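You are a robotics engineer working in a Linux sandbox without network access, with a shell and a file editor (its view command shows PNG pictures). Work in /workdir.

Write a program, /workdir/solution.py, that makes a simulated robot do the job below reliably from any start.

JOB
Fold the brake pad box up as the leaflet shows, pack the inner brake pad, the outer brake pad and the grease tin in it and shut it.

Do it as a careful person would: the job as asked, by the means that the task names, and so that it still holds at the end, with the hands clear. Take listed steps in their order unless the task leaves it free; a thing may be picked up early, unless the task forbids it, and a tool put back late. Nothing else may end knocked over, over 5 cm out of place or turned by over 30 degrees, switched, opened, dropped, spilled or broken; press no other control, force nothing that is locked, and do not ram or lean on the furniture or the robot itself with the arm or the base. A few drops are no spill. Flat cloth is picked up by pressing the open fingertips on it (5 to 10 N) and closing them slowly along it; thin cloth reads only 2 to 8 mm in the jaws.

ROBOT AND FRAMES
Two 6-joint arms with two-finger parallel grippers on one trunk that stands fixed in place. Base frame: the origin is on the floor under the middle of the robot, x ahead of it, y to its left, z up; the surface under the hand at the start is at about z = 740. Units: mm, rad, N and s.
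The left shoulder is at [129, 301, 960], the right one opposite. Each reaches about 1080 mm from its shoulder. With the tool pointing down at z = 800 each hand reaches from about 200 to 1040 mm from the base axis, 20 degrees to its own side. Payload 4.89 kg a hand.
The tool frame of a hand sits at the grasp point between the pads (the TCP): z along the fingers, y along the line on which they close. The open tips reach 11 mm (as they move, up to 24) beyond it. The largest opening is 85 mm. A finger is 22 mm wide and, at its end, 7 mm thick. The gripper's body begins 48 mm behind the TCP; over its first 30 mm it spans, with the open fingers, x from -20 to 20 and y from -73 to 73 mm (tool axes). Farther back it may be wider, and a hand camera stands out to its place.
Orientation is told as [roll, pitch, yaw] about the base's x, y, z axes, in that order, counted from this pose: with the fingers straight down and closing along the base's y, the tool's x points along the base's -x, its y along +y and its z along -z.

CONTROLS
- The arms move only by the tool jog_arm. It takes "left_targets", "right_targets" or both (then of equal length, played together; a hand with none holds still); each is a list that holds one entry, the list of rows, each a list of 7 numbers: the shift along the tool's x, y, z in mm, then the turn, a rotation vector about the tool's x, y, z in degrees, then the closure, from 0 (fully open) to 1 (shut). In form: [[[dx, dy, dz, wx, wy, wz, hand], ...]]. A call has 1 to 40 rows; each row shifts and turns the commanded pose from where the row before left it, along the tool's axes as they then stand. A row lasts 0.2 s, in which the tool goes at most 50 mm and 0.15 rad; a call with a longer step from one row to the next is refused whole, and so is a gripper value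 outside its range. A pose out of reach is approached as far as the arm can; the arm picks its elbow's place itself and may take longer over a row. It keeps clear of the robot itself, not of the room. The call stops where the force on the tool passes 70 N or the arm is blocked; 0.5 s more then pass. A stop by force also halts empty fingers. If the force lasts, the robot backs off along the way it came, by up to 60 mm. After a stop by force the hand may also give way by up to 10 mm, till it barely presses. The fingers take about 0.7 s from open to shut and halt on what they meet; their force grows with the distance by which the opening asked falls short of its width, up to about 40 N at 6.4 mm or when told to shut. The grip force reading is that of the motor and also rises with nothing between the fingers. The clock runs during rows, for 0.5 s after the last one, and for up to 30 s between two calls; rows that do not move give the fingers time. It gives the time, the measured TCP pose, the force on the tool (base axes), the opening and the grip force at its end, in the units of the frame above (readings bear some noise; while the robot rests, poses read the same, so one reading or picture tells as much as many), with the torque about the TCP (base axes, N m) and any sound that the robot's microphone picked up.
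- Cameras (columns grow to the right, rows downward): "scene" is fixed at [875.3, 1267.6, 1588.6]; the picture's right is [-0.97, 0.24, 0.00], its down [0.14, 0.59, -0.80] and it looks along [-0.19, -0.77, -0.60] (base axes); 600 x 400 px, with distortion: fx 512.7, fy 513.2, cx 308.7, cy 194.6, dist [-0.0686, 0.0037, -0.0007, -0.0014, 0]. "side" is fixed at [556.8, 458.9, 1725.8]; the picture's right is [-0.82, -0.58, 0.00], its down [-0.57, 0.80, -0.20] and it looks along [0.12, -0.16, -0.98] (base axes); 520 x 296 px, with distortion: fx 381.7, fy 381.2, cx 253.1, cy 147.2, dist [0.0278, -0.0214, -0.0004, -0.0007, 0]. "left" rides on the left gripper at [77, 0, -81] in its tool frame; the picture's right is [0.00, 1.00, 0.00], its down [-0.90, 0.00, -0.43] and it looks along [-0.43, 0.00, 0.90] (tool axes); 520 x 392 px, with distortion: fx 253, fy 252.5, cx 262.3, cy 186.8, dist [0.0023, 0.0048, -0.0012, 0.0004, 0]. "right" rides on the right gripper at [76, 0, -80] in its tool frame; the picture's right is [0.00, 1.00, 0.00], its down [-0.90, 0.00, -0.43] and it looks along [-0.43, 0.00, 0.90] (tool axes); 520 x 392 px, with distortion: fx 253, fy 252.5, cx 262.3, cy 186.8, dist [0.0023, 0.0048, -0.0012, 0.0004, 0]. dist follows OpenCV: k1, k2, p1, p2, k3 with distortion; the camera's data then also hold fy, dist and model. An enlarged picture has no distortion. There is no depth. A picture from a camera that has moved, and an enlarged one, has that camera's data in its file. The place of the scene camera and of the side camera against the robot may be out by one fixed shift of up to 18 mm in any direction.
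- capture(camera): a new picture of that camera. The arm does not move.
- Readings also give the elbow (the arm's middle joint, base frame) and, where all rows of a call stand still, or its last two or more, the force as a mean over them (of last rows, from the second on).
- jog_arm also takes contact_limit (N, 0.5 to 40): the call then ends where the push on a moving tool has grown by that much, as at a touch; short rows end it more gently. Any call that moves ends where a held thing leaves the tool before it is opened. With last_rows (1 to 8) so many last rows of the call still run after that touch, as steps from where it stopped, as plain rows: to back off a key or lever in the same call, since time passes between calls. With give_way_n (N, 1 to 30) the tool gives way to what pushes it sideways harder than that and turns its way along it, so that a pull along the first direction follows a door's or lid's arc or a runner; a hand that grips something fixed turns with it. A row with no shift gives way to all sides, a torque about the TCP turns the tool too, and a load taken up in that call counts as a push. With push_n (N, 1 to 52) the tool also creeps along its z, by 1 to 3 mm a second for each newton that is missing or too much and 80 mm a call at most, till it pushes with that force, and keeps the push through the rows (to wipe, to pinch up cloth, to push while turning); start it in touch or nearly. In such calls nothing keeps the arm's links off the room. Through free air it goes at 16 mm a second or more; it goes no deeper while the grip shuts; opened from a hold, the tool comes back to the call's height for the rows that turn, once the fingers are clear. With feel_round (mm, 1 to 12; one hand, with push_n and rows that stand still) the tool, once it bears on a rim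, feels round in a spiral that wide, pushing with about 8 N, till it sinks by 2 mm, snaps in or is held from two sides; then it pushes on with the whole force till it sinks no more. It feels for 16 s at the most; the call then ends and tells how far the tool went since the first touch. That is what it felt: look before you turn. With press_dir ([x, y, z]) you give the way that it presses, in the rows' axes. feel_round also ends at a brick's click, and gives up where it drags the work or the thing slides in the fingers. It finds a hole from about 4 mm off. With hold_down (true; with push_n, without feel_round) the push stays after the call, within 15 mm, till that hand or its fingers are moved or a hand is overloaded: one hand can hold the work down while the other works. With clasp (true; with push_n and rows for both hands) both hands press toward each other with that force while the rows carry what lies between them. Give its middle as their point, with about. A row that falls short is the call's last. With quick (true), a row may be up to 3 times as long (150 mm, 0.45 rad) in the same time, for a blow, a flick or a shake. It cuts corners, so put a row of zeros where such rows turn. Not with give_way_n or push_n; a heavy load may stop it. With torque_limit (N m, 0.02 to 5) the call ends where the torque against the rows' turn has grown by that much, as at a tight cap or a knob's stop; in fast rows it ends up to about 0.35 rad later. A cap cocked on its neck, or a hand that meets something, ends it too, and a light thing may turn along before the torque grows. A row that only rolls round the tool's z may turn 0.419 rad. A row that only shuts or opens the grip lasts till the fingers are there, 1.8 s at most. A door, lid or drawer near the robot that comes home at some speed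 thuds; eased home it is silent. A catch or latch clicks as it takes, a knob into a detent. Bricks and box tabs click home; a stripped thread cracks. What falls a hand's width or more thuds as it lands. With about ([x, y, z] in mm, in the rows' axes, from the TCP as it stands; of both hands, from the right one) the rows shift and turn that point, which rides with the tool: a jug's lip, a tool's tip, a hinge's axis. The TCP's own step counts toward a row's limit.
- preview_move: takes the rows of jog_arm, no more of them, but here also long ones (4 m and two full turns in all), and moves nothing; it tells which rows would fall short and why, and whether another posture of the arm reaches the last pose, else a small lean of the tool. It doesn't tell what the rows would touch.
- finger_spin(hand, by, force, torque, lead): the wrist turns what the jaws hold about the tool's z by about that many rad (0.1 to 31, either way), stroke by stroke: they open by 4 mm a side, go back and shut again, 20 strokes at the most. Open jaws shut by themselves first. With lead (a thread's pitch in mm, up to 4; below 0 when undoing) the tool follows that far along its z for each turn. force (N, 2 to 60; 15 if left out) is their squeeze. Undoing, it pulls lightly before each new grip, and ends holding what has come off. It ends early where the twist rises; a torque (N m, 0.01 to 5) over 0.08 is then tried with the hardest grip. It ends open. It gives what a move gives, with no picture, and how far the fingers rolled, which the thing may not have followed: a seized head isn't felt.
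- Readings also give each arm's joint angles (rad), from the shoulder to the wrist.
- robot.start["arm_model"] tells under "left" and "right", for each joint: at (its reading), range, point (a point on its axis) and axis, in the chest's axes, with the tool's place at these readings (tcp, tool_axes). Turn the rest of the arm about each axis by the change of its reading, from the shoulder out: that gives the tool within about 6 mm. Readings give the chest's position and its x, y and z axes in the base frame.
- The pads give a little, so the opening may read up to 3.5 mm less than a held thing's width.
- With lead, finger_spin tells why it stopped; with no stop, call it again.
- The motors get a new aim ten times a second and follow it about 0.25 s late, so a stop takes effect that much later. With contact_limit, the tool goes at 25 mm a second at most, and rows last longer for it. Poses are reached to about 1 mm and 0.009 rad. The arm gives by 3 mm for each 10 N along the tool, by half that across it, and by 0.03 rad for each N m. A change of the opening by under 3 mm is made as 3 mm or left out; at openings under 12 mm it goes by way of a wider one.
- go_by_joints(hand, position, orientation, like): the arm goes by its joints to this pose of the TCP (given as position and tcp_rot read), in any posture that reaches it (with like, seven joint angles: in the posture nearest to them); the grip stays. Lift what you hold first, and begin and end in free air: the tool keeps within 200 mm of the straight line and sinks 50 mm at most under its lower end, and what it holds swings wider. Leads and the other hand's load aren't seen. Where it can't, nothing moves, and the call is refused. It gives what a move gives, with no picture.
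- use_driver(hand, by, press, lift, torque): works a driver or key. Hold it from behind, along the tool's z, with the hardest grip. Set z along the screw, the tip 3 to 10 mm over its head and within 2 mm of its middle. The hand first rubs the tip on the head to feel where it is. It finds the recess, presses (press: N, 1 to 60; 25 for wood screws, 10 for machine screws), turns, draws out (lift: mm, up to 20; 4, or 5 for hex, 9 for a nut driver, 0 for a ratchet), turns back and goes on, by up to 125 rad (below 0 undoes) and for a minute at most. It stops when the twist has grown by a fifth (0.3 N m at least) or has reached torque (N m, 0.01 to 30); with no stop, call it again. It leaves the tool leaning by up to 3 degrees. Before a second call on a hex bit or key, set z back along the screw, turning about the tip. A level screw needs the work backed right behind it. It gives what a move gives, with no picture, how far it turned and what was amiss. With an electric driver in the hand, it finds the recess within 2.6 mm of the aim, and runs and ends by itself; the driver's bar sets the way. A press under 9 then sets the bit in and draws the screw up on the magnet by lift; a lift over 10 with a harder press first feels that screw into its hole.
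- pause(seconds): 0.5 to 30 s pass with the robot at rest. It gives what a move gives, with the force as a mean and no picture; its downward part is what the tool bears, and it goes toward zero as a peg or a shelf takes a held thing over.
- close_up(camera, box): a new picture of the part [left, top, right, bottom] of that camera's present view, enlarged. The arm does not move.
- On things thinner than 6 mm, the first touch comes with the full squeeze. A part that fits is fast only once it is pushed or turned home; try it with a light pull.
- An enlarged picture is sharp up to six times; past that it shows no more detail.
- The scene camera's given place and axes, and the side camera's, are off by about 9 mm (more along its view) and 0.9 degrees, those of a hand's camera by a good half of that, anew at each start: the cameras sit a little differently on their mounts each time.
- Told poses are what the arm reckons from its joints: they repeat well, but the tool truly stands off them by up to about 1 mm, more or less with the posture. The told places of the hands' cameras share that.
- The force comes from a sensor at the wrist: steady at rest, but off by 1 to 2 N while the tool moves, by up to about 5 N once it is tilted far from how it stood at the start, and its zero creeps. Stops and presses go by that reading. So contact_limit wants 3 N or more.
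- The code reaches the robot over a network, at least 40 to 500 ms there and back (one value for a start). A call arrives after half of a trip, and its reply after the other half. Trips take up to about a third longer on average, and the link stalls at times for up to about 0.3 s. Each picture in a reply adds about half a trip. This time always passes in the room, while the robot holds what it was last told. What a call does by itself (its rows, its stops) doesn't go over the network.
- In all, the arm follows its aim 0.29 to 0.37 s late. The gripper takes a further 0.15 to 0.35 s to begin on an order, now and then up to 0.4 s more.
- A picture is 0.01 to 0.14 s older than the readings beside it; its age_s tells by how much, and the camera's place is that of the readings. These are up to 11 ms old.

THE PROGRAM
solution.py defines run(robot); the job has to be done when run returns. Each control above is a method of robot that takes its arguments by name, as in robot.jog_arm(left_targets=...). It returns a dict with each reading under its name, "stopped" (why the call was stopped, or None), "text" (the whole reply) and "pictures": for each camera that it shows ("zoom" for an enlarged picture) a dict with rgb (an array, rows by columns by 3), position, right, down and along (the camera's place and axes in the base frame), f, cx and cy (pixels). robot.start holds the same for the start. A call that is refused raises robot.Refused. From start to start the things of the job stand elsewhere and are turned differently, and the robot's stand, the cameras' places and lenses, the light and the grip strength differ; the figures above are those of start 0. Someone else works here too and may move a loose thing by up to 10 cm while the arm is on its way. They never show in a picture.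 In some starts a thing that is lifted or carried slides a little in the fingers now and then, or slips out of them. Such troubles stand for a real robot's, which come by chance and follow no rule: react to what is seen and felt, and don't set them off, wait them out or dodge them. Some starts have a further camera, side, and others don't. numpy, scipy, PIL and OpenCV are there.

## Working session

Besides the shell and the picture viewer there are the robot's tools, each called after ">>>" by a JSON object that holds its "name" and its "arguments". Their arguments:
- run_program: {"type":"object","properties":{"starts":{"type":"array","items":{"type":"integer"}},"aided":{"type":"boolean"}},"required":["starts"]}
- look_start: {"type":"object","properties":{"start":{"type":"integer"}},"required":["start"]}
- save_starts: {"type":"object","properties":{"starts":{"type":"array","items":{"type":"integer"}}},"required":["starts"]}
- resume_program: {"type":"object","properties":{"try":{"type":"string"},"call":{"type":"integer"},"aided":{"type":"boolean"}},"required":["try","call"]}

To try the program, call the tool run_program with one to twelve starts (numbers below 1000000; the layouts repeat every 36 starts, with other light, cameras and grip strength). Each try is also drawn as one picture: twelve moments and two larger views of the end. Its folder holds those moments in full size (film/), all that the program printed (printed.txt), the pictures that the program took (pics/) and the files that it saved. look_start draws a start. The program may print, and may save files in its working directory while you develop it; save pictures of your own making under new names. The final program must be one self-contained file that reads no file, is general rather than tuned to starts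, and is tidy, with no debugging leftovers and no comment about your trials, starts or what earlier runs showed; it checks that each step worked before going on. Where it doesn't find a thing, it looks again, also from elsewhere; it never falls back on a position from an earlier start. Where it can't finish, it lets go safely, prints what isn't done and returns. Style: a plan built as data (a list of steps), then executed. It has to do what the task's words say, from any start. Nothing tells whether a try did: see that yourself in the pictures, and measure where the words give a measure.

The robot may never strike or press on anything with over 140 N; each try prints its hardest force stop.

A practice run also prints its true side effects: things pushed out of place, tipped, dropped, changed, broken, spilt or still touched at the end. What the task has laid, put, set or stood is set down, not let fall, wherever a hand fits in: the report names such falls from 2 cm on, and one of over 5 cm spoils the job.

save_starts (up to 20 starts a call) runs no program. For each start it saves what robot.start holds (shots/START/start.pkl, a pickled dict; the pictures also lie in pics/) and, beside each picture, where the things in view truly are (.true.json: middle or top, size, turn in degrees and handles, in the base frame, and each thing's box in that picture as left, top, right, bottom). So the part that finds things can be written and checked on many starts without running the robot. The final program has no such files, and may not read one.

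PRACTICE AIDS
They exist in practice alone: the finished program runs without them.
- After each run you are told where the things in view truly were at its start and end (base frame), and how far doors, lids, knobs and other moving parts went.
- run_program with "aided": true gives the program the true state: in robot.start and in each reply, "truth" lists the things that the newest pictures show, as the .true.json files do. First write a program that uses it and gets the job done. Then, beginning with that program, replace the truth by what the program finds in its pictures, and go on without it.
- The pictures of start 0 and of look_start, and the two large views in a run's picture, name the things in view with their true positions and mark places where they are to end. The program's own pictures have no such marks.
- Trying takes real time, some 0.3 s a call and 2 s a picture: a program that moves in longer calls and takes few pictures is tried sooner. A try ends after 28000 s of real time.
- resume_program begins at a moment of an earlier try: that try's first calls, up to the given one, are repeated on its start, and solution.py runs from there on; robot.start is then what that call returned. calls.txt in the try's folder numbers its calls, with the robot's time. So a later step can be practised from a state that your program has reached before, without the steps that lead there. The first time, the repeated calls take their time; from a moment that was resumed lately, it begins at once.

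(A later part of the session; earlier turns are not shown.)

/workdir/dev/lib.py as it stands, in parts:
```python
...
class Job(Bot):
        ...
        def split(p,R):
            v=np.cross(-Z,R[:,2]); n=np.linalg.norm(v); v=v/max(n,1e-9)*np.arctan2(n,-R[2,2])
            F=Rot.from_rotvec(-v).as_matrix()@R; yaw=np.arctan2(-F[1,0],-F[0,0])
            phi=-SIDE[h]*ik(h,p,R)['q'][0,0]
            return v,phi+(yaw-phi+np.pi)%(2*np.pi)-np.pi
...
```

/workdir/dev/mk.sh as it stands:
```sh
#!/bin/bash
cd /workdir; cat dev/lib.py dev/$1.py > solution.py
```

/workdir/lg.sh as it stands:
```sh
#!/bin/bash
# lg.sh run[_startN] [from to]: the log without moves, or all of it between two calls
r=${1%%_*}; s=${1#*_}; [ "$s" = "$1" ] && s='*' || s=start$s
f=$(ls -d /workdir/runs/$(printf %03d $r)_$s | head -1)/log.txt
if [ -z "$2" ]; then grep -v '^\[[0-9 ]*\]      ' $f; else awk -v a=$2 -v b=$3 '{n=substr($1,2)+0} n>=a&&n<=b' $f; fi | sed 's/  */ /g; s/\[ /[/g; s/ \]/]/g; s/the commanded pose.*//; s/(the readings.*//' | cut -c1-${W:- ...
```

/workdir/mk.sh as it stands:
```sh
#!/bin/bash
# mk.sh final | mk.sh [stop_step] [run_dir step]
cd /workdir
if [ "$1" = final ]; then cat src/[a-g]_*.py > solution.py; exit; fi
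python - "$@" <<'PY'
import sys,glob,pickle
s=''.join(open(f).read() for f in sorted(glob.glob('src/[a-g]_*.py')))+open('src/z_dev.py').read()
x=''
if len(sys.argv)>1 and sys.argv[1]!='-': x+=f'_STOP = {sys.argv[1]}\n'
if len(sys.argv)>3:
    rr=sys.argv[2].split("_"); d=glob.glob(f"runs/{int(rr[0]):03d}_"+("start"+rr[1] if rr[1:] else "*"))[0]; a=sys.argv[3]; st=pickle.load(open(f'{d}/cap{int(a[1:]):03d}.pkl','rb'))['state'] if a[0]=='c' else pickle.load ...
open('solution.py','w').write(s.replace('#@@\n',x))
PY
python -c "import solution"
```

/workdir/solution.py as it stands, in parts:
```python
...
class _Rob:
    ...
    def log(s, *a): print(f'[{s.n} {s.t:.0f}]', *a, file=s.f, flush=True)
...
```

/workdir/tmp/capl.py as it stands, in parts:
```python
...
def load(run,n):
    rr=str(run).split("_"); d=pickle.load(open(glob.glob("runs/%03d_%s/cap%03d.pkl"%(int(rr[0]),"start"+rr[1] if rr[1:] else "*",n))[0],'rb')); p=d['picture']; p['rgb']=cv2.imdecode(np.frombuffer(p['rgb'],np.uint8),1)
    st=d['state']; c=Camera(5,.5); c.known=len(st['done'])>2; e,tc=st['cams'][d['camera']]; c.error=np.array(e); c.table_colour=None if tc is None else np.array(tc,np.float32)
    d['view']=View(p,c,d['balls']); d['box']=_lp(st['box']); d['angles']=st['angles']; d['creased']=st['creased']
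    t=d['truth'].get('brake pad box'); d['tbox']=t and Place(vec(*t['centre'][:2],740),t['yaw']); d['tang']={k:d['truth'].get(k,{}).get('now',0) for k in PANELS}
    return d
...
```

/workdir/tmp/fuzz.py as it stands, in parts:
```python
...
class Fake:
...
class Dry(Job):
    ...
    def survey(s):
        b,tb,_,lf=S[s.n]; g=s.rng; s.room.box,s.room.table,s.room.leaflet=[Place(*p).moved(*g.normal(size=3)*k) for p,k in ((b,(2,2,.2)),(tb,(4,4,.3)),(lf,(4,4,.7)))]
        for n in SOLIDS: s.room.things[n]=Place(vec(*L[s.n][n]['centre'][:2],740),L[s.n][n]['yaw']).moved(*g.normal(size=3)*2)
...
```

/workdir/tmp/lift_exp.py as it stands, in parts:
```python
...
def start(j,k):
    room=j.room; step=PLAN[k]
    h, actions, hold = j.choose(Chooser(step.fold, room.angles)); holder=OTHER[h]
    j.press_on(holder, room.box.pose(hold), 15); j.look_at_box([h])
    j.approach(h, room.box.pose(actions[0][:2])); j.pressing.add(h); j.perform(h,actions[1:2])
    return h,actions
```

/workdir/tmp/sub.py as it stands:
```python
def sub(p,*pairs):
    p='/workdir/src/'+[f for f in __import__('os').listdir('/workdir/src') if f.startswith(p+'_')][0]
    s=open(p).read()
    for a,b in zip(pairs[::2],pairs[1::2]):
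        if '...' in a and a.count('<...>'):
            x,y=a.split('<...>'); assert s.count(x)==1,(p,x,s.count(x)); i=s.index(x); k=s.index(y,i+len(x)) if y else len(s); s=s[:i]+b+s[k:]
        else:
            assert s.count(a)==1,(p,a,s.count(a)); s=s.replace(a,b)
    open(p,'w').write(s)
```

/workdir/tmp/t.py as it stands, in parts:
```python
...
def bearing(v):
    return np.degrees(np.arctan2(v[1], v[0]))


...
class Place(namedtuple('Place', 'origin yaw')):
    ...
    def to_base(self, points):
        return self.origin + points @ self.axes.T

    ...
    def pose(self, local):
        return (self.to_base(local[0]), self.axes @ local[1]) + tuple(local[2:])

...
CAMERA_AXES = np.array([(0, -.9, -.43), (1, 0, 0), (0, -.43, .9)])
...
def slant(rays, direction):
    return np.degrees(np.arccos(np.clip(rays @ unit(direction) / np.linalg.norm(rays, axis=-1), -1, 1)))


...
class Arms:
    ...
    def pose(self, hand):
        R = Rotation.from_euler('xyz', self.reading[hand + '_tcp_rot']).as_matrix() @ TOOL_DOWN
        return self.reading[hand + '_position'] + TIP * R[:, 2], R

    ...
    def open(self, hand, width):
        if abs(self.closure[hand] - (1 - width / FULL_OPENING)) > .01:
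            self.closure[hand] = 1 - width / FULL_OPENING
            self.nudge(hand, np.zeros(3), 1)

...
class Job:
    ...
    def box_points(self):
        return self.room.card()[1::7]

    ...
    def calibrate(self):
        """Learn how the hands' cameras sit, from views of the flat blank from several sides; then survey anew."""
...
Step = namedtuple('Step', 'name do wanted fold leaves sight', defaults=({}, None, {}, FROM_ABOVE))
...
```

```bash
cd /workdir; ./lg.sh 105_78 | awk '/===== 14/,/===== 15/' | cut -c1-170; grep -E 'FAIL|gap|\[' tmp/fuzz72.out tmp/fuzz108.out; wc -l tmp/fuzz72.out tmp/fuzz108.out
```

```text
[378 1097] ===== 14 pack the inner brake pad
[380 1101] sight_thing [836.8 -264.2 740.] 81.0 score 0.85 from [837.8 -264.2 740.] 80.0
[381 1101] label ('outer brake pad', np.float32(0.5368664))
[381 1101] sight_thing [992.8 -307.2 740.] 33.0 score 0.73 from [993.8 -309.2 740.] 30.0
[382 1101] label ('inner brake pad', np.float32(0.49765438))
[382 1101] thing inner brake pad [992.8 -307.2 740.] 33.0 err [-3.2 -0.2] 2.0
[382 1101] slide ['right'] 9 [992.8 -307.2] 33 -> [947.8 -292.2] 33
[389 1119] TROUBLE the right hand came down at the wrong height ['<lambda>', 'pack', 'draw_near', 'slide', 'press_on']
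[392 1126] see share 0.99 moved 0.9 box [499.5 -93.1] 277.5 err [0.1 -0.5] -0.5 | fw=90/89 wt=90/88 iw=90/91 bw=24/24 lid=29/26 flap=51/43 ls=96/92? lfe=91/90? lbe=89/88?
[394 1131] sight_thing [1017.8 -235.2 740.] 31.0 score 0.61 from [1016.8 -235.2 740.] 30.0
[395 1131] label ('inner brake pad', np.float32(0.6148655))
[395 1131] thing inner brake pad [1017.8 -235.2 740.] 31.0 err [-1.2 -3.2] -1.0
[397 1134] sight_thing [835.8 -261.2 740.] 79.0 score 0.85 from [836.8 -261.2 740.] 80.0
[398 1134] label ('outer brake pad', np.float32(0.6414543))
[398 1134] thing outer brake pad [835.8 -261.2 740.] 79.0 err [0.8 1.8] 0.0
[400 1138] sight_thing [491.8 -324.2 740.] 0.0 score 0.87 from [492.8 -324.2 740.] 0.0
[400 1138] thing grease tin [491.8 -324.2 740.] 0.0 err [-0.2 -1.2] -84.0
[402 1142] sight_thing [1019.8 -233.2 740.] 32.0 score 0.87 from [1020.8 -232.2 740.] 30.0
[403 1142] label ('inner brake pad', np.float32(0.52439594))
[403 1142] thing inner brake pad [1019.8 -233.2 740.] 32.0 err [0.8 -1.2] 0.0
[403 1142] slide ['right'] 9 [1019.8 -233.2] 32 -> [944.8 -233.2] 32
[415 1172] sight_thing [945.8 -233.2 740.] 31.0 score 0.86 from [944.8 -233.2 740.] 30.0
[416 1172] label ('inner brake pad', np.float32(0.5235103))
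[416 1172] thing inner brake pad [945.8 -233.2 740.] 31.0 err [-0.2 -1.2] -1.0
[425 1196] see share 0.91 moved 2.1 box [500. -91.2] 277.4 err [-1.8 0.3] -0.6 | fw=90/89 wt=90/88 iw=90/91 bw=24/24 lid=29/26 flap=51/43 ls=96/92? lfe=91/90 lbe=89/88? l
[433 1216] sight_thing [498.6 -38.2 743.] -173.6 score 0.88 from [496.6 -42.2 743.] -172.6
[433 1216] ===== 15 pack the outer brake pad
  36 tmp/fuzz72.out
   0 tmp/fuzz108.out
  36 total
```

```bash
cd /workdir; python - <<'E'
import glob,re,numpy as np
errs=[];tr=[]
for f in sorted(glob.glob('runs/*_start*/log.txt')):
    if int(f[5:8])<74: continue
    t=open(f).read()
    if '===== 1 ' not in t: continue
    t=t.split('===== 1 ')[1].split('===== 2 ')[0]
    for m in re.finditer(r'thing .* err \[ *(-?[\d.]+) +(-?[\d.]+) *\]',t): errs.append((np.hypot(float(m[1]),float(m[2])),f[5:-8]))
    for m in re.finditer(r'TROUBLE (.{0,60}).*(\[.*\])',t):
        if 'pick_up' in m[0]: tr.append((f[5:-8],m[1]))
e=np.array([a for a,_ in errs]); print(len(e),np.percentile(e,[50,75,90,97,100])); print(sorted(errs)[-8:])
for a in tr: print(a)
E
./lg.sh 105_80 | sed -n 4,22p | cut -c1-150; python - <<'E'
import glob,re,numpy as np
E=[]
for f in sorted(glob.glob('/workdir/runs/*_start*/log.txt')):
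    if int(f[14:17])<74: continue
    m=re.search(r"cams \{'left': array\(\[(.*?)\]\), 'right': array\(\[(.*?)\]\)",open(f).read())
    if m: E+= [[float(x) for x in m[i].split(',')] for i in (1,2)]
E=np.array(E); print(len(E),E.std(0),abs(E).max(0))
E
```

```text
188 [ 4.70616711  7.23394775  9.9375359  10.8997939  17.20465053]
[(np.float64(10.846197490365), '076_start35'), (np.float64(10.846197490365), '082_start35'), (np.float64(10.983624174196786), '076_start35'), (np.float64(10.983624174196786), '082_start35'), (np.float64(11.092339699089639), '105_start52'), (np.float64(11.18928058455949), '082_start8'), (np.float64(11.217842929904126), '105_start52'), (np.float64(17.204650534085253), '091_start104')]
('074_start20', 'stopped in row 6 (left hand): the force on the tool changed ')
('085_start36', 'stopped in row 6 (left hand): the force on the tool changed ')
('085_start68', "the grease tin isn't in the jaws ")
('102_start154', "the grease tin isn't in the jaws ")
('102_start57', 'stopped in row 4 (left hand): the held thing left the tool; ')
('103_start67', "the grease tin isn't in the jaws ")
('105_start80', "the grease tin isn't in the jaws ")
[4 0] ===== 1 slide the blank within reach
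[4 0] work_place Place(origin=array([585.6, 217.7, 740.]), yaw=np.float64(122.90421119449837)) cpu 9.2
[7 19] sight_thing [781.6 195.7 740.] 30.0 score 0.90 from [781.6 196.7 740.] 30.0
[8 19] label ('outer brake pad', np.float32(0.66712034))
[8 19] sight_thing [909.6 343.7 740.] 117.0 score 0.71 from [907.6 346.7 740.] 110.0
[9 19] label ('inner brake pad', np.float32(0.5692147))
[9 19] thing inner brake pad [909.6 343.7 740.] 117.0 err [-9.4 -0.3] 0.0
[9 19] work_place Place(origin=array([585.6, 217.7, 740.]), yaw=np.float64(122.90421119449837)) cpu 8.7
[11 31] sight_thing [780.6 195.7 740.] 30.0 score 0.89 from [778.6 195.7 740.] 30.0
[12 31] label ('outer brake pad', np.float32(0.6630244))
[12 31] thing outer brake pad [780.6 195.7 740.] 30.0 err [-9.4 -2.3] 1.0
[24 60] work_place Place(origin=array([585.6, 217.7, 740.]), yaw=np.float64(122.90421119449837)) cpu 10.0
[27 78] sight_thing [646.6 68.7 740.] 0.0 score 0.82 from [646.6 67.7 740.] 0.0
[27 78] thing grease tin [646.6 68.7 740.] 0.0 err [6.6 1.7] -55.0
[33 93] TROUBLE the grease tin isn't in the jaws ['carry_out', 'carry_out', 'do', 'make_room', 'clear_away', 'pick_up']
[37 102] see share 1.00 moved 5.5 box [605.1 322.9] 137.7 err [9.3 7.5] 0.7 | 
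[39 106] sight_thing [914.6 352.7 740.] 119.0 score 0.87 from [915.6 352.7 740.] 120.0
[40 106] label ('inner brake pad', np.float32(0.5534321))
[40 106] thing inner brake pad [914.6 352.7 740.] 119.0 err [-4.4 8.7] 2.0
180 [3.44307392 3.44459583 6.32034448 0.34319262 0.3383233  0.37375307] [11.  10.5 22.6  1.4  0.9  1.3]
```

```bash
cd /workdir; cat tmp/two.sh; cat tmp/clean.py; python - <<'E'
s=open('tmp/fuzz.py').read()
head=s.split('for n in ([int(a)')[0]
open('tmp/cal0.py','w').write(head+'''
for n in range(int(sys.argv[1]),36,2):
    r=Fake(pickle.load(open(f'shots/{n%36}/start.pkl','rb'))); j=Dry(r); j.n=n%36; j.log=[]; j.pics=0; t0=time.time(); j.rng=np.random.default_rng(n); j.moves=1; j.slips=1
    j.survey(); eyes=[]
    old=j.capture
    def cap(h):
        v=old(h)
        if v:
            t,R=j.arms.pose(h); P=j.box_points(); x,y,z=((P-v.position)@R@CAMERA_AXES).T; ins=((abs(x)<z)&(y>-.72*z)&(y<.3*z)).mean()
            d=v.position-j.room.box.to_base(60*Y); eyes.append(f"{h[0]}{np.linalg.norm(d):.0f}/{slant(d,Z):.0f}/{bearing(R[:,0]):.0f}/{ins*100:.0f}")
        return v
    j.capture=cap
    try: j.calibrate()
    except Trouble as e: eyes.append(f'[{e}]')
    print(n,j.room.box.origin[:2],*eyes,*j.log,f'{r.t:.0f}s',flush=True)
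''')
E
tmp/two.sh cal0 g
```

```text
#!/bin/bash
cd /workdir; cat src/[a-$2]_*.py tmp/$1.py > tmp/t.py; export OMP_NUM_THREADS=1; (python tmp/t.py 0 > tmp/o0.txt 2>&1 & python tmp/t.py 1 > tmp/o1.txt 2>&1; wait); grep -hv '^[0-9]' tmp/o0.txt tmp/o1.txt; grep -h '^[0-9]' tmp/o0.txt tmp/o1.txt | sort -s -n -k1,1
import glob
exec(''.join(open(f).read() for f in sorted(glob.glob('/workdir/src/[a-g]_*.py'))))
exec(open('/workdir/tmp/capl.py').read())
0 [583. 350.] l342/6/119/98 l338/55/-66/100 l347/37/-51/100 r342/6/119/98 r338/55/-66/100 r338/19/-60/93 36s
0 l410/11/-30/100 r341/13/151/95 r409/37/-27/100 r340/20/-34/100 35s
1 [716. 436.] l344/15/119/95 l342/34/-66/100 l335/54/-51/98 r406/20/124/100 r335/54/-51/98 r333/52/170/88 37s
2 [723. 375.] l341/7/121/98 l345/35/-90/100 l335/55/-90/98 r342/16/120/98 r335/55/-90/98 r407/20/-60/96 34s
3 [720.  29.] l410/14/151/100 l343/35/-24/100 l409/10/0/98 r410/14/151/100 r343/35/-24/100 r342/16/-30/93 44s
4 [592. 141.] l341/10/-179/96 l409/32/-0/98 l409/10/-1/100 r341/10/-179/96 r344/34/-0/100 r339/38/4/95 47s
5 [ 670. -113.] l343/20/-90/100 l344/56/90/100 l342/11/91/98 r343/20/-90/100 r407/23/86/100 r344/56/90/100 33s
6 [659. -92.] l341/10/-91/95 l337/55/90/100 l409/10/91/100 r341/10/-91/95 r336/55/114/95 r343/20/90/100 33s
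7 [726. 285.] l344/15/119/95 l342/35/-24/100 l412/17/-60/100 r408/6/121/100 r405/39/-56/100 r406/20/-34/100 36s
8 [600. 322.] l343/9/149/98 l340/55/-66/95 l342/6/-29/96 r341/4/151/98 r336/54/-51/96 r339/20/-34/100 35s
9 [740. -19.] l341/10/-89/96 l337/55/90/100 l343/24/94/98 r409/10/89/100 r341/23/-94/100 r345/56/-90/100 34s
10 [723. -56.] l342/19/-90/100 l342/24/94/100 l342/56/90/100 r342/19/-90/100 r408/23/86/100 r343/56/114/98 33s
11 [677. 484.] l409/10/-89/100 l339/33/90/100 l344/56/90/100 r340/18/90/100 r338/55/-90/100 r341/53/170/81 38s
12 [746. -84.] l409/10/-91/100 l344/56/90/100 l342/19/90/95 r341/10/91/96 r338/40/-90/95 r409/10/-91/100 34s
13 [ 844. -126.] l340/20/-124/100 l337/54/51/100 l340/26/63/98 r342/11/-120/95 r340/24/59/95 r343/22/56/100 33s
14 [744. 255.] l342/5/119/100 l344/35/-66/100 l333/54/-51/95 r341/16/120/98 r335/38/-56/93 r407/25/-63/100 35s
15 [669. 269.] l410/8/149/100 l340/34/-24/100 l343/21/-30/95 r341/13/151/96 r340/54/-51/93 r340/20/-34/100 35s
16 [697. 371.] l411/9/121/100 l348/55/-51/100 l342/6/-61/98 r347/37/129/100 r348/55/-51/100 r415/35/-58/100 35s
17 [721. 356.] l410/8/149/100 l340/34/-24/100 l343/41/-28133 o>l197 MOVED:o o>l136 SLIP:o o>l106 g>l181 boxl:200/0 boxl:193/0 m23 padl:30/0 | 1020s cpu 69
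18 [688. 307.] l410/8/149/100 l341/34/-24/100 l342/11/-30/95 r340/12/151/96 r339/54/-51/95 r340/20/-34/100 35s
20 [600. 322.] l409/10/91/100 l344/41/-62/98 l409/3/-90/100 r409/10/91/100 r345/40/-56/98 r344/35/90/100 40s
21 [776. 404.] l410/14/151/100 l343/35/-24/100 l340/25/-29/93 r412/35/148/100 r408/51/-22/100 r343/38/-10/96 37s
22 [ 740. -151.] l343/23/119/98 l346/35/-90/100 l408/13/-61/96 r341/5/119/98 r344/35/-66/100 r409/10/-89/100 31s
23 [ 619. -120.] l342/19/-90/100 l341/56/90/100 l341/4/90/100 r342/19/-90/100 r408/23/86/100 r341/56/90/100 34s
24 [705. 315.] l341/5/119/98 l345/35/-66/100 l411/24/-86/100 r343/23/119/98 r406/25/-90/96 r337/33/90/100 37s
25 [758. 430.] l342/5/151/100 l343/35/-24/100 l342/16/-30/93 r412/49/146/100 r409/51/-22/100 r411/35/24/98 39s
26 [737. 272.] l341/10/89/95 l337/55/-90/100 l344/34/-90/100 r409/3/90/100 r337/55/-90/100 r341/18/-90/91 35s
27 [762. -40.] l341/10/-89/96 l337/55/90/100 l343/24/94/98 r409/10/89/100 r341/23/-94/100 r345/56/-90/100 34s
28 [753. -71.] l343/12/120/98 l344/35/-66/100 l341/10/-89/91 r341/7/121/98 r344/35/-66/100 r341/10/-89/91 32s
29 [644. 234.] l342/6/119/100 l347/37/-51/100 l339/40/-62/93 r342/6/119/100 r338/55/-66/100 r341/5/-61/96 35s
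30 [700. 414.] l342/6/119/100 l343/35/-66/100 l343/17/-60/93 r338/19/124/100 r401/54/-51/100 r334/55/-156/81 36s
31 [ 710. -157.] l342/19/-90/100 l343/56/90/100 l342/11/91/98 r341/4/90/98 r343/34/-90/100 r408/18/-90/100 33s
32 [801. 514.] l342/5/119/100 l344/35/-66/100 l337/40/-62/93 r403/35/129/100 r400/55/-90/100 r335/52/170/84 36s
33 [688. 227.] l342/6/119/98 l342/35/-66/100 l411/17/-60/100 r342/6/119/98 r404/39/-56/100 r407/12/-61/100 34s
34 [717. 320.] l409/11/179/98 l411/26/-29/100 l341/19/-28/100 r409/18/180/98 r339/33/-0/100 r342/23/-29/93 35s
35 [612. 288.] l411/9/121/100 l347/55/-51/100 l341/34/-66/100 r411/9/121/100 r347/55/-51/100 r344/15/-61/95 36s
```

```bash
cd /workdir; pkill -f tmp/t.py; pkill -f two.sh; cd tmp; python - <<'E'
from sub import sub
sub('g',"""    Step('slide the blank within reach', Job.make_room),
    Step("learn how the hands' cameras sit", Job.calibrate),
""","""    Step("learn how the hands' cameras sit", Job.calibrate),
    Step('slide the blank within reach', Job.make_room),
    Step("learn again", Job.calibrate),
""")
sub('z',"if i == 2: R.log('cams'","if i in (1, 3): R.log('cams'","if i in (0, 2) and","if i in (0, 1, 3) and")
E
cd ..; ./mk.sh 3
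```

```text
(no output)
```

>>> {"name": "run_program", "arguments": {"starts": [109,119,133,138,104,129,52,69], "aided": true}}

```text
start 109: the program ran to its end; ended at 270 s after 122 calls; force stops 0; side effects: none; picture: runs/106_start109/film.png
truly, at the start (base frame, mm): brake pad box middle [713.0, 437.0, 741.0], turned 129.0 degrees; inner brake pad middle [930.0, 314.0, 749.0], turned -122.0 degrees; brake pad box inside top [712.0, 436.0, 743.0], turned 129.0 degrees; outer brake pad middle [779.0, 231.0, 749.0], turned 35.0 degrees; grease tin middle [715.0, 106.0, 749.0], turned 31.0 degrees; brake pad box right back ear middle [568.0, 465.0, 741.0], turned to 0.0 degrees (shut 90.0, open 0.0); brake pad box right side middle [643.0, 525.0, 741.0], turned to 0.0 degrees (shut 90.0, open 0.0); brake pad box right lid wing middle [501.0, 399.0, 741.0], turned to 0.0 degrees (shut 90.0, open 0.0); brake pad box right front ear middle [719.0, 586.0, 741.0], turned to -0.0 degrees (shut 90.0, open 0.0); brake pad box left lid wing middle [630.0, 238.0, 741.0], turned to 0.0 degrees (shut 90.0, open 0.0); brake pad box back wall middle [639.0, 377.0, 741.0], turned to -0.0 degrees (shut 90.0, open 0.0); box leaflet middle [871.0, 25.0, 873.0], turned -135.0 degrees; brake pad box lid flap middle [501.0, 266.0, 741.0], turned to 0.0 degrees (shut 90.0, open 0.0); brake pad box lid middle [568.0, 320.0, 741.0], turned to 0.0 degrees (shut 90.0, open 0.0); brake pad box front wall middle [788.0, 497.0, 741.0], turned to -0.0 degrees (shut 90.0, open 0.0); brake pad box left back ear middle [710.0, 289.0, 741.0], turned to 0.0 degrees (shut 90.0, open 0.0)
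truly, at the end (base frame, mm): brake pad box middle [561.0, 226.0, 741.0], turned 127.0 degrees; inner brake pad middle [930.0, 314.0, 749.0], turned -122.0 degrees; brake pad box inside top [560.0, 225.0, 743.0], turned 127.0 degrees; outer brake pad middle [600.0, -41.0, 749.0], turned 30.0 degrees; grease tin middle [715.0, 106.0, 749.0], turned 31.0 degrees; brake pad box right side middle [493.0, 316.0, 742.0], turned to 0.3 degrees (shut 90.0, open 0.0); brake pad box right back ear middle [417.0, 258.0, 742.0], turned to 0.3 degrees (shut 90.0, open 0.0); brake pad box right front ear middle [571.0, 375.0, 742.0], turned to -0.0 degrees (shut 90.0, open 0.0); brake pad box right lid wing middle [348.0, 194.0, 742.0], turned to 0.1 degrees (shut 90.0, open 0.0)
truly, parts that move: brake pad box right back ear turns from 90 (shut) to 0 (open) degrees: 0 at the start, 0 to 0.3 on the way, 0.3 at the end; brake pad box right side turns from 90 (shut) to 0 (open) degrees: 0 at the start, 0 to 0.3 on the way, 0.3 at the end; brake pad box right lid wing turns from 90 (shut) to 0 (open) degrees: 0 at the start, 0 to 0.1 on the way, 0.1 at the end; brake pad box right front ear turns from 90 (shut) to 0 (open) degrees: -0 at the start, -0 to -0 on the way, -0 at the end; brake pad box left lid wing turns from 90 (shut) to 0 (open) degrees: 0 at the start, 0 to 0.1 on the way, 0.1 at the end; brake pad box back wall turns from 90 (shut) to 0 (open) degrees: -0 at the start, -0 to 0.1 on the way, 0 at the end; brake pad box lid flap turns from 90 (shut) to 0 (open) degrees: 0 at the start, 0 to 0 on the way, 0 at the end; brake pad box lid turns from 90 (shut) to 0 (open) degrees: 0 at the start, -0.1 to 0 on the way, -0 at the end
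slide the blank within reach: stopped in row 10 (left hand): the held thing left the tool; the commanded pose is now the measured one

start 119: the program ran to its end; ended at 395 s after 178 calls; force stops 0; side effects: none; picture: runs/106_start119/film.png
truly, at the start (base frame, mm): brake pad box middle [678.0, 478.0, 741.0], turned 100.0 degrees; inner brake pad middle [901.0, 338.0, 749.0], turned -68.0 degrees; brake pad box inside top [677.0, 477.0, 743.0], turned 100.0 degrees; outer brake pad middle [825.0, 247.0, 749.0], turned -98.0 degrees; grease tin middle [593.0, 237.0, 749.0], turned -80.0 degrees; brake pad box right lid wing middle [474.0, 546.0, 741.0], turned to 0.0 degrees (shut 90.0, open 0.0); brake pad box right back ear middle [565.0, 572.0, 741.0], turned to 0.0 degrees (shut 90.0, open 0.0); brake pad box lid middle [495.0, 445.0, 741.0], turned to -0.0 degrees (shut 90.0, open 0.0); brake pad box right side middle [659.0, 589.0, 741.0], turned to 0.0 degrees (shut 90.0, open 0.0); brake pad box lid flap middle [410.0, 430.0, 741.0], turned to 0.0 degrees (shut 90.0, open 0.0); brake pad box back wall middle [584.0, 461.0, 741.0], turned to -0.0 degrees (shut 90.0, open 0.0); brake pad box right front ear middle [755.0, 606.0, 741.0], turned to -0.0 degrees (shut 90.0, open 0.0); brake pad box left lid wing middle [510.0, 343.0, 741.0], turned to 0.0 degrees (shut 90.0, open 0.0); brake pad box left back ear middle [604.0, 350.0, 741.0], turned to 0.0 degrees (shut 90.0, open 0.0); box leaflet middle [927.0, 101.0, 873.0], turned -135.0 degrees
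truly, at the end (base frame, mm): brake pad box middle [576.0, 165.0, 741.0], turned 91.0 degrees; inner brake pad middle [901.0, 338.0, 749.0], turned -68.0 degrees; brake pad box inside top [574.0, 165.0, 743.0], turned 91.0 degrees; outer brake pad middle [942.0, 487.0, 749.0], turned -98.0 degrees; grease tin middle [565.0, -80.0, 749.0], turned -81.0 degrees; brake pad box right lid wing middle [385.0, 264.0, 742.0], turned to 0.2 degrees (shut 90.0, open 0.0); brake pad box right back ear middle [478.0, 276.0, 742.0], turned to 0.3 degrees (shut 90.0, open 0.0); brake pad box right side middle [573.0, 279.0, 742.0], turned to 0.3 degrees (shut 90.0, open 0.0)
truly, parts that move: brake pad box right lid wing turns from 90 (shut) to 0 (open) degrees: 0 at the start, 0 to 0.2 on the way, 0.2 at the end; brake pad box right back ear turns from 90 (shut) to 0 (open) degrees: 0 at the start, 0 to 0.3 on the way, 0.3 at the end; brake pad box lid turns from 90 (shut) to 0 (open) degrees: -0 at the start, -0.1 to -0 on the way, -0.1 at the end; brake pad box right side turns from 90 (shut) to 0 (open) degrees: 0 at the start, 0 to 0.3 on the way, 0.3 at the end; brake pad box lid flap turns from 90 (shut) to 0 (open) degrees: 0 at the start, 0 to 0 on the way, 0 at the end; brake pad box back wall turns from 90 (shut) to 0 (open) degrees: -0 at the start, -0 to 0.1 on the way, 0.1 at the end; brake pad box right front ear turns from 90 (shut) to 0 (open) degrees: -0 at the start, -0 to -0 on the way, 0 at the end; brake pad box left lid wing turns from 90 (shut) to 0 (open) degrees: 0 at the start, 0 to 0.1 on the way, 0.1 at the end

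start 133: the program ran to its end; ended at 332 s after 131 calls; force stops 0; side effects: none; picture: runs/106_start133/film.png
truly, at the start (base frame, mm): brake pad box middle [754.0, 424.0, 741.0], turned -28.0 degrees; inner brake pad middle [984.0, 352.0, 749.0], turned -4.0 degrees; brake pad box inside top [755.0, 426.0, 743.0], turned -28.0 degrees; outer brake pad middle [600.0, 75.0, 749.0], turned 126.0 degrees; grease tin middle [654.0, 136.0, 749.0], turned 137.0 degrees; brake pad box left front ear middle [609.0, 391.0, 741.0], turned to -0.0 degrees (shut 90.0, open 0.0); brake pad box left side middle [654.0, 477.0, 741.0], turned to 0.0 degrees (shut 90.0, open 0.0); brake pad box left back ear middle [699.0, 561.0, 741.0], turned to 0.0 degrees (shut 90.0, open 0.0); brake pad box front wall middle [709.0, 340.0, 741.0], turned to -0.0 degrees (shut 90.0, open 0.0); brake pad box wall top middle [698.0, 318.0, 741.0], turned to -0.0 degrees (shut 90.0, open 0.0); brake pad box inner wall middle [686.0, 296.0, 741.0], turned to 0.0 degrees (shut 90.0, open 0.0); brake pad box left lid wing middle [751.0, 640.0, 741.0], turned to 0.0 degrees (shut 90.0, open 0.0); brake pad box back wall middle [799.0, 509.0, 741.0], turned to -0.0 degrees (shut 90.0, open 0.0)
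truly, at the end (base frame, mm): brake pad box middle [586.0, 152.0, 741.0], turned -30.0 degrees; inner brake pad middle [984.0, 352.0, 749.0], turned -4.0 degrees; brake pad box inside top [587.0, 154.0, 743.0], turned -30.0 degrees; outer brake pad middle [676.0, -120.0, 749.0], turned 126.0 degrees; grease tin middle [866.0, 179.0, 749.0], turned 137.0 degrees; brake pad box left back ear middle [535.0, 290.0, 742.0], turned to 0.5 degrees (shut 90.0, open 0.0); brake pad box left lid wing middle [589.0, 367.0, 742.0], turned to 0.2 degrees (shut 90.0, open 0.0); brake pad box left side middle [487.0, 208.0, 742.0], turned to 0.3 degrees (shut 90.0, open 0.0)
truly, parts that move: brake pad box left front ear turns from 90 (shut) to 0 (open) degrees: -0 at the start, -0 to 0.1 on the way, 0.1 at the end; brake pad box left side turns from 90 (shut) to 0 (open) degrees: 0 at the start, 0 to 0.3 on the way, 0.3 at the end; brake pad box left back ear turns from 90 (shut) to 0 (open) degrees: 0 at the start, 0 to 0.5 on the way, 0.5 at the end; brake pad box front wall turns from 90 (shut) to 0 (open) degrees: -0 at the start, -0 to 0.2 on the way, 0.1 at the end; brake pad box wall top turns from 90 (shut) to 0 (open) degrees: -0 at the start, -0 to -0 on the way, -0 at the end; brake pad box inner wall turns from 90 (shut) to 0 (open) degrees: 0 at the start, 0 to 0 on the way, -0 at the end; brake pad box left lid wing turns from 90 (shut) to 0 (open) degrees: 0 at the start, 0 to 0.2 on the way, 0.2 at the end; brake pad box back wall turns from 90 (shut) to 0 (open) degrees: -0 at the start, -0 to -0 on the way, 0 at the end

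start 138: the program ran to its end; ended at 521 s after 224 calls; force stops 0; side effects: none; picture: runs/106_start138/film.png
truly, at the start (base frame, mm): brake pad box middle [705.0, 416.0, 741.0], turned 119.0 degrees; inner brake pad middle [809.0, 259.0, 749.0], turned 39.0 degrees; brake pad box inside top [703.0, 415.0, 743.0], turned 119.0 degrees; outer brake pad middle [940.0, 405.0, 749.0], turned -139.0 degrees; grease tin middle [734.0, 132.0, 749.0], turned -71.0 degrees; brake pad box right lid wing middle [489.0, 414.0, 741.0], turned to 0.0 degrees (shut 90.0, open 0.0); brake pad box right back ear middle [567.0, 468.0, 741.0], turned to 0.0 degrees (shut 90.0, open 0.0); brake pad box lid middle [542.0, 325.0, 741.0], turned to 0.0 degrees (shut 90.0, open 0.0); brake pad box lid flap middle [467.0, 283.0, 741.0], turned to 0.0 degrees (shut 90.0, open 0.0); brake pad box left lid wing middle [590.0, 234.0, 741.0], turned to 0.0 degrees (shut 90.0, open 0.0); brake pad box back wall middle [621.0, 369.0, 741.0], turned to -0.0 degrees (shut 90.0, open 0.0); brake pad box right side middle [649.0, 515.0, 741.0], turned to 0.0 degrees (shut 90.0, open 0.0); brake pad box left back ear middle [677.0, 271.0, 741.0], turned to 0.0 degrees (shut 90.0, open 0.0); box leaflet middle [927.0, 101.0, 873.0], turned -135.0 degrees; brake pad box right front ear middle [735.0, 562.0, 741.0], turned to -0.0 degrees (shut 90.0, open 0.0); brake pad box left side middle [760.0, 317.0, 741.0], turned to 0.0 degrees (shut 90.0, open 0.0)
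truly, at the end (base frame, mm): brake pad box middle [618.0, 206.0, 741.0], turned 115.0 degrees; inner brake pad middle [861.0, 495.0, 749.0], turned 54.0 degrees; brake pad box inside top [616.0, 205.0, 743.0], turned 115.0 degrees; outer brake pad middle [940.0, 405.0, 749.0], turned -139.0 degrees; grease tin middle [644.0, -33.0, 749.0], turned -71.0 degrees; brake pad box right back ear middle [484.0, 269.0, 742.0], turned to 0.3 degrees (shut 90.0, open 0.0); brake pad box right lid wing middle [403.0, 221.0, 742.0], turned to 0.2 degrees (shut 90.0, open 0.0); brake pad box right side middle [571.0, 309.0, 742.0], turned to 0.3 degrees (shut 90.0, open 0.0)
truly, parts that move: brake pad box right lid wing turns from 90 (shut) to 0 (open) degrees: 0 at the start, 0 to 0.2 on the way, 0.2 at the end; brake pad box right back ear turns from 90 (shut) to 0 (open) degrees: 0 at the start, 0 to 0.3 on the way, 0.3 at the end; brake pad box lid turns from 90 (shut) to 0 (open) degrees: 0 at the start, -0.1 to 0 on the way, -0 at the end; brake pad box lid flap turns from 90 (shut) to 0 (open) degrees: 0 at the start, 0 to 0 on the way, 0 at the end; brake pad box left lid wing turns from 90 (shut) to 0 (open) degrees: 0 at the start, 0 to 0.2 on the way, 0.2 at the end; brake pad box back wall turns from 90 (shut) to 0 (open) degrees: -0 at the start, -0 to 0.1 on the way, 0 at the end; brake pad box right side turns from 90 (shut) to 0 (open) degrees: 0 at the start, 0 to 0.3 on the way, 0.3 at the end; brake pad box left back ear turns from 90 (shut) to 0 (open) degrees: 0 at the start, 0 to 0.4 on the way, 0.4 at the end
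slide the blank within reach: stopped in row 6 (left hand): the force on the tool changed by as much as was asked; the commanded pose now lies on the row's line, as far along as the tool got
slide the blank within reach: stopped in row 6 (left hand): the force on the tool changed by as much as was asked; the commanded pose now lies on the row's line, as far along as the tool got
slide the blank within reach: stopped in row 6 (left hand): the force on the tool changed by as much as was asked; the commanded pose now lies on the row's line, as far along as the tool got
slide the blank within reach: stopped in row 6 (left hand): the force on the tool changed by as much as was asked; the commanded pose now lies on the row's line, as far along as the tool got
slide the blank within reach: stopped in row 6 (left hand): the force on the tool changed by as much as was asked; the commanded pose now lies on the row's line, as far along as the tool got
slide the blank within reach: stopped in row 6 (left hand): the force on the tool changed by as much as was asked; the commanded pose now lies on the row's line, as far along as the tool got

start 104: the program ran to its end; ended at 353 s after 145 calls; force stops 0; side effects: none; picture: runs/106_start104/film.png
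truly, at the start (base frame, mm): brake pad box middle [798.0, 515.0, 741.0], turned 113.0 degrees; inner brake pad middle [981.0, 362.0, 749.0], turned -27.0 degrees; brake pad box inside top [797.0, 515.0, 743.0], turned 113.0 degrees; outer brake pad middle [881.0, 279.0, 749.0], turned 110.0 degrees; grease tin middle [692.0, 257.0, 749.0], turned 99.0 degrees; brake pad box lid flap middle [547.0, 409.0, 741.0], turned to 0.0 degrees (shut 90.0, open 0.0); brake pad box right lid wing middle [584.0, 537.0, 741.0], turned to 0.0 degrees (shut 90.0, open 0.0); brake pad box lid middle [627.0, 443.0, 741.0], turned to -0.0 degrees (shut 90.0, open 0.0); box leaflet middle [913.0, 53.0, 873.0], turned -137.0 degrees; brake pad box left lid wing middle [664.0, 347.0, 741.0], turned to 0.0 degrees (shut 90.0, open 0.0); brake pad box right back ear middle [667.0, 582.0, 741.0], turned to 0.0 degrees (shut 90.0, open 0.0); brake pad box back wall middle [710.0, 478.0, 741.0], turned to -0.0 degrees (shut 90.0, open 0.0)
truly, at the end (base frame, mm): brake pad box middle [621.0, 175.0, 741.0], turned 104.0 degrees; inner brake pad middle [966.0, 362.0, 749.0], turned 63.0 degrees; brake pad box inside top [619.0, 175.0, 743.0], turned 104.0 degrees; outer brake pad middle [686.0, -186.0, 749.0], turned 109.0 degrees; grease tin middle [604.0, -60.0, 749.0], turned 99.0 degrees; brake pad box right lid wing middle [412.0, 230.0, 742.0], turned to 0.0 degrees (shut 90.0, open 0.0); brake pad box right back ear middle [501.0, 262.0, 742.0], turned to 0.3 degrees (shut 90.0, open 0.0)
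truly, parts that move: brake pad box lid flap turns from 90 (shut) to 0 (open) degrees: 0 at the start, 0 to 0 on the way, 0 at the end; brake pad box right lid wing turns from 90 (shut) to 0 (open) degrees: 0 at the start, 0 to 0 on the way, 0 at the end; brake pad box lid turns from 90 (shut) to 0 (open) degrees: -0 at the start, -0.2 to -0 on the way, -0 at the end; brake pad box left lid wing turns from 90 (shut) to 0 (open) degrees: 0 at the start, 0 to 0.2 on the way, 0.2 at the end; brake pad box right back ear turns from 90 (shut) to 0 (open) degrees: 0 at the start, 0 to 0.3 on the way, 0.3 at the end; brake pad box back wall turns from 90 (shut) to 0 (open) degrees: -0 at the start, -0 to 0.2 on the way, 0 at the end; brake pad box left side turns from 90 (shut) to 0 (open) degrees: 0 at the start, 0 to 0.3 on the way, 0.3 at the end; brake pad box left back ear turns from 90 (shut) to 0 (open) degrees: 0 at the start, 0 to 0.4 on the way, 0.4 at the end

start 129: the program ran to its end; ended at 359 s after 136 calls; force stops 0; side effects: none; picture: runs/106_start129/film.png
truly, at the start (base frame, mm): brake pad box middle [781.0, 398.0, 741.0], turned -20.0 degrees; inner brake pad middle [1004.0, 342.0, 749.0], turned -13.0 degrees; brake pad box inside top [782.0, 399.0, 743.0], turned -20.0 degrees; outer brake pad middle [782.0, 158.0, 749.0], turned 161.0 degrees; grease tin middle [591.0, -3.0, 749.0], turned 23.0 degrees; brake pad box left front ear middle [641.0, 346.0, 741.0], turned to -0.0 degrees (shut 90.0, open 0.0); box leaflet middle [891.0, 6.0, 873.0], turned -135.0 degrees; brake pad box left side middle [675.0, 437.0, 741.0], turned to 0.0 degrees (shut 90.0, open 0.0); brake pad box left back ear middle [709.0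, 526.0, 741.0], turned to 0.0 degrees (shut 90.0, open 0.0)
truly, at the end (base frame, mm): brake pad box middle [588.0, 141.0, 741.0], turned -24.0 degrees; inner brake pad middle [1004.0, 342.0, 749.0], turned -13.0 degrees; brake pad box inside top [588.0, 143.0, 743.0], turned -24.0 degrees; outer brake pad middle [646.0, -202.0, 749.0], turned 161.0 degrees; grease tin middle [580.0, -98.0, 749.0], turned 22.0 degrees; brake pad box left lid wing middle [569.0, 356.0, 742.0], turned to 0.3 degrees (shut 90.0, open 0.0); brake pad box left back ear middle [522.0, 273.0, 742.0], turned to 0.6 degrees (shut 90.0, open 0.0)
truly, parts that move: brake pad box left front ear turns from 90 (shut) to 0 (open) degrees: -0 at the start, -0 to -0 on the way, 0 at the end; brake pad box left side turns from 90 (shut) to 0 (open) degrees: 0 at the start, 0 to 0.4 on the way, 0.4 at the end; brake pad box left back ear turns from 90 (shut) to 0 (open) degrees: 0 at the start, 0 to 0.6 on the way, 0.6 at the end; brake pad box front wall turns from 90 (shut) to 0 (open) degrees: -0 at the start, -0 to 0.2 on the way, 0.1 at the end; brake pad box right side turns from 90 (shut) to 0 (open) degrees: 0 at the start, 0 to 0.4 on the way, 0.4 at the end; brake pad box wall top turns from 90 (shut) to 0 (open) degrees: -0 at the start, -0 to -0 on the way, -0 at the end; brake pad box back wall turns from 90 (shut) to 0 (open) degrees: -0 at the start, -0 to 0.1 on the way, 0 at the end; brake pad box right front ear turns from 90 (shut) to 0 (open) degrees: -0 at the start, -0 to 0.1 on the way, 0.1 at the end
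slide the blank within reach: stopped in row 1 (left hand): the held thing left the tool; the commanded pose is now the measured one

start 52: the program ran to its end; ended at 298 s after 126 calls; force stops 0; side effects: none; picture: runs/106_start52/film.png
truly, at the start (base frame, mm): brake pad box middle [695.0, 360.0, 741.0], turned -56.0 degrees; inner brake pad middle [991.0, 360.0, 749.0], turned -78.0 degrees; brake pad box inside top [697.0, 361.0, 743.0], turned -56.0 degrees; outer brake pad middle [868.0, 212.0, 749.0], turned 118.0 degrees; grease tin middle [602.0, 103.0, 749.0], turned -29.0 degrees; brake pad box left side middle [632.0, 454.0, 741.0], turned to 0.0 degrees (shut 90.0, open 0.0); brake pad box left front ear middle [551.0, 399.0, 741.0], turned to -0.0 degrees (shut 90.0, open 0.0); brake pad box left back ear middle [711.0, 507.0, 741.0], turned to 0.0 degrees (shut 90.0, open 0.0); brake pad box front wall middle [616.0, 307.0, 741.0], turned to -0.0 degrees (shut 90.0, open 0.0); brake pad box left lid wing middle [794.0, 552.0, 741.0], turned to 0.0 degrees (shut 90.0, open 0.0); brake pad box wall top middle [595.0, 293.0, 741.0], turned to -0.0 degrees (shut 90.0, open 0.0); brake pad box back wall middle [775.0, 414.0, 741.0], turned to -0.0 degrees (shut 90.0, open 0.0); brake pad box right front ear middle [677.0, 212.0, 741.0], turned to -0.0 degrees (shut 90.0, open 0.0); brake pad box inner wall middle [575.0, 279.0, 741.0], turned to 0.0 degrees (shut 90.0, open 0.0); box leaflet middle [927.0, 31.0, 873.0], turned -135.0 degrees; brake pad box lid middle [850.0, 464.0, 741.0], turned to 0.0 degrees (shut 90.0, open 0.0)
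truly, at the end (base frame, mm): brake pad box middle [558.0, 183.0, 741.0], turned -55.0 degrees; inner brake pad middle [947.0, 285.0, 749.0], turned -124.0 degrees; brake pad box inside top [559.0, 184.0, 743.0], turned -55.0 degrees; outer brake pad middle [659.0, -163.0, 749.0], turned 118.0 degrees; grease tin middle [618.0, -48.0, 749.0], turned -29.0 degrees; brake pad box left side middle [493.0, 275.0, 742.0], turned to 0.3 degrees (shut 90.0, open 0.0); brake pad box left back ear middle [571.0, 330.0, 742.0], turned to 0.5 degrees (shut 90.0, open 0.0); brake pad box left front ear middle [413.0, 219.0, 742.0], turned to 0.0 degrees (shut 90.0, open 0.0)
truly, parts that move: brake pad box left side turns from 90 (shut) to 0 (open) degrees: 0 at the start, 0 to 0.3 on the way, 0.3 at the end; brake pad box left front ear turns from 90 (shut) to 0 (open) degrees: -0 at the start, -0 to -0 on the way, 0 at the end; brake pad box left back ear turns from 90 (shut) to 0 (open) degrees: 0 at the start, 0 to 0.5 on the way, 0.5 at the end; brake pad box front wall turns from 90 (shut) to 0 (open) degrees: -0 at the start, -0 to 0.1 on the way, 0 at the end; brake pad box left lid wing turns from 90 (shut) to 0 (open) degrees: 0 at the start, 0 to 0 on the way, 0 at the end; brake pad box wall top turns from 90 (shut) to 0 (open) degrees: -0 at the start, -0 to -0 on the way, -0 at the end; brake pad box back wall turns from 90 (shut) to 0 (open) degrees: -0 at the start, -0 to 0.1 on the way, -0 at the end; brake pad box right front ear turns from 90 (shut) to 0 (open) degrees: -0 at the start, -0 to 0.5 on the way, 0.5 at the end

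start 69: the program ran to its end; ended at 233 s after 94 calls; force stops 0; side effects: none; picture: runs/106_start69/film.png
truly, at the start (base frame, mm): brake pad box middle [690.0, 229.0, 741.0], turned 125.0 degrees; inner brake pad middle [1073.0, 364.0, 749.0], turned 99.0 degrees; brake pad box inside top [689.0, 228.0, 743.0], turned 125.0 degrees; outer brake pad middle [893.0, 171.0, 749.0], turned 74.0 degrees; grease tin middle [773.0, 56.0, 749.0], turned 12.0 degrees; brake pad box left lid wing middle [594.0, 36.0, 741.0], turned to 0.0 degrees (shut 90.0, open 0.0); brake pad box left back ear middle [677.0, 82.0, 741.0], turned to 0.0 degrees (shut 90.0, open 0.0); brake pad box right back ear middle [548.0, 267.0, 741.0], turned to 0.0 degrees (shut 90.0, open 0.0); brake pad box right lid wing middle [476.0, 206.0, 741.0], turned to 0.0 degrees (shut 90.0, open 0.0); brake pad box right side middle [625.0, 322.0, 741.0], turned to 0.0 degrees (shut 90.0, open 0.0); brake pad box lid middle [537.0, 123.0, 741.0], turned to 0.0 degrees (shut 90.0, open 0.0); brake pad box lid flap middle [467.0, 74.0, 741.0], turned to 0.0 degrees (shut 90.0, open 0.0); brake pad box left side middle [755.0, 136.0, 741.0], turned to 0.0 degrees (shut 90.0, open 0.0); brake pad box back wall middle [612.0, 174.0, 741.0], turned to -0.0 degrees (shut 90.0, open 0.0); brake pad box right front ear middle [706.0, 378.0, 741.0], turned to -0.0 degrees (shut 90.0, open 0.0); box leaflet middle [989.0, 35.0, 873.0], turned -136.0 degrees
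truly, at the end (base frame, mm): brake pad box middle [650.0, 198.0, 742.0], turned 168.0 degrees; inner brake pad middle [1073.0, 364.0, 749.0], turned 99.0 degrees; brake pad box inside top [650.0, 196.0, 743.0], turned 168.0 degrees; outer brake pad middle [893.0, 171.0, 749.0], turned 74.0 degrees; grease tin middle [699.0, -185.0, 749.0], turned 13.0 degrees; brake pad box right front ear middle [559.0, 316.0, 742.0], turned to 0.1 degrees (shut 90.0, open 0.0)
truly, parts that move: brake pad box left lid wing turns from 90 (shut) to 0 (open) degrees: 0 at the start, 0 to 0.4 on the way, 0.4 at the end; brake pad box left back ear turns from 90 (shut) to 0 (open) degrees: 0 at the start, 0 to 0.3 on the way, 0.3 at the end; brake pad box right back ear turns from 90 (shut) to 0 (open) degrees: 0 at the start, 0 to 0.3 on the way, 0.3 at the end; brake pad box right lid wing turns from 90 (shut) to 0 (open) degrees: 0 at the start, 0 to 0.4 on the way, 0.4 at the end; brake pad box right side turns from 90 (shut) to 0 (open) degrees: 0 at the start, 0 to 0.3 on the way, 0.3 at the end; brake pad box lid turns from 90 (shut) to 0 (open) degrees: 0 at the start, -0.1 to 0.2 on the way, 0.1 at the end; brake pad box lid flap turns from 90 (shut) to 0 (open) degrees: 0 at the start, 0 to 0.3 on the way, 0.3 at the end; brake pad box left side turns from 90 (shut) to 0 (open) degrees: 0 at the start, 0 to 0.3 on the way, 0.1 at the end
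```

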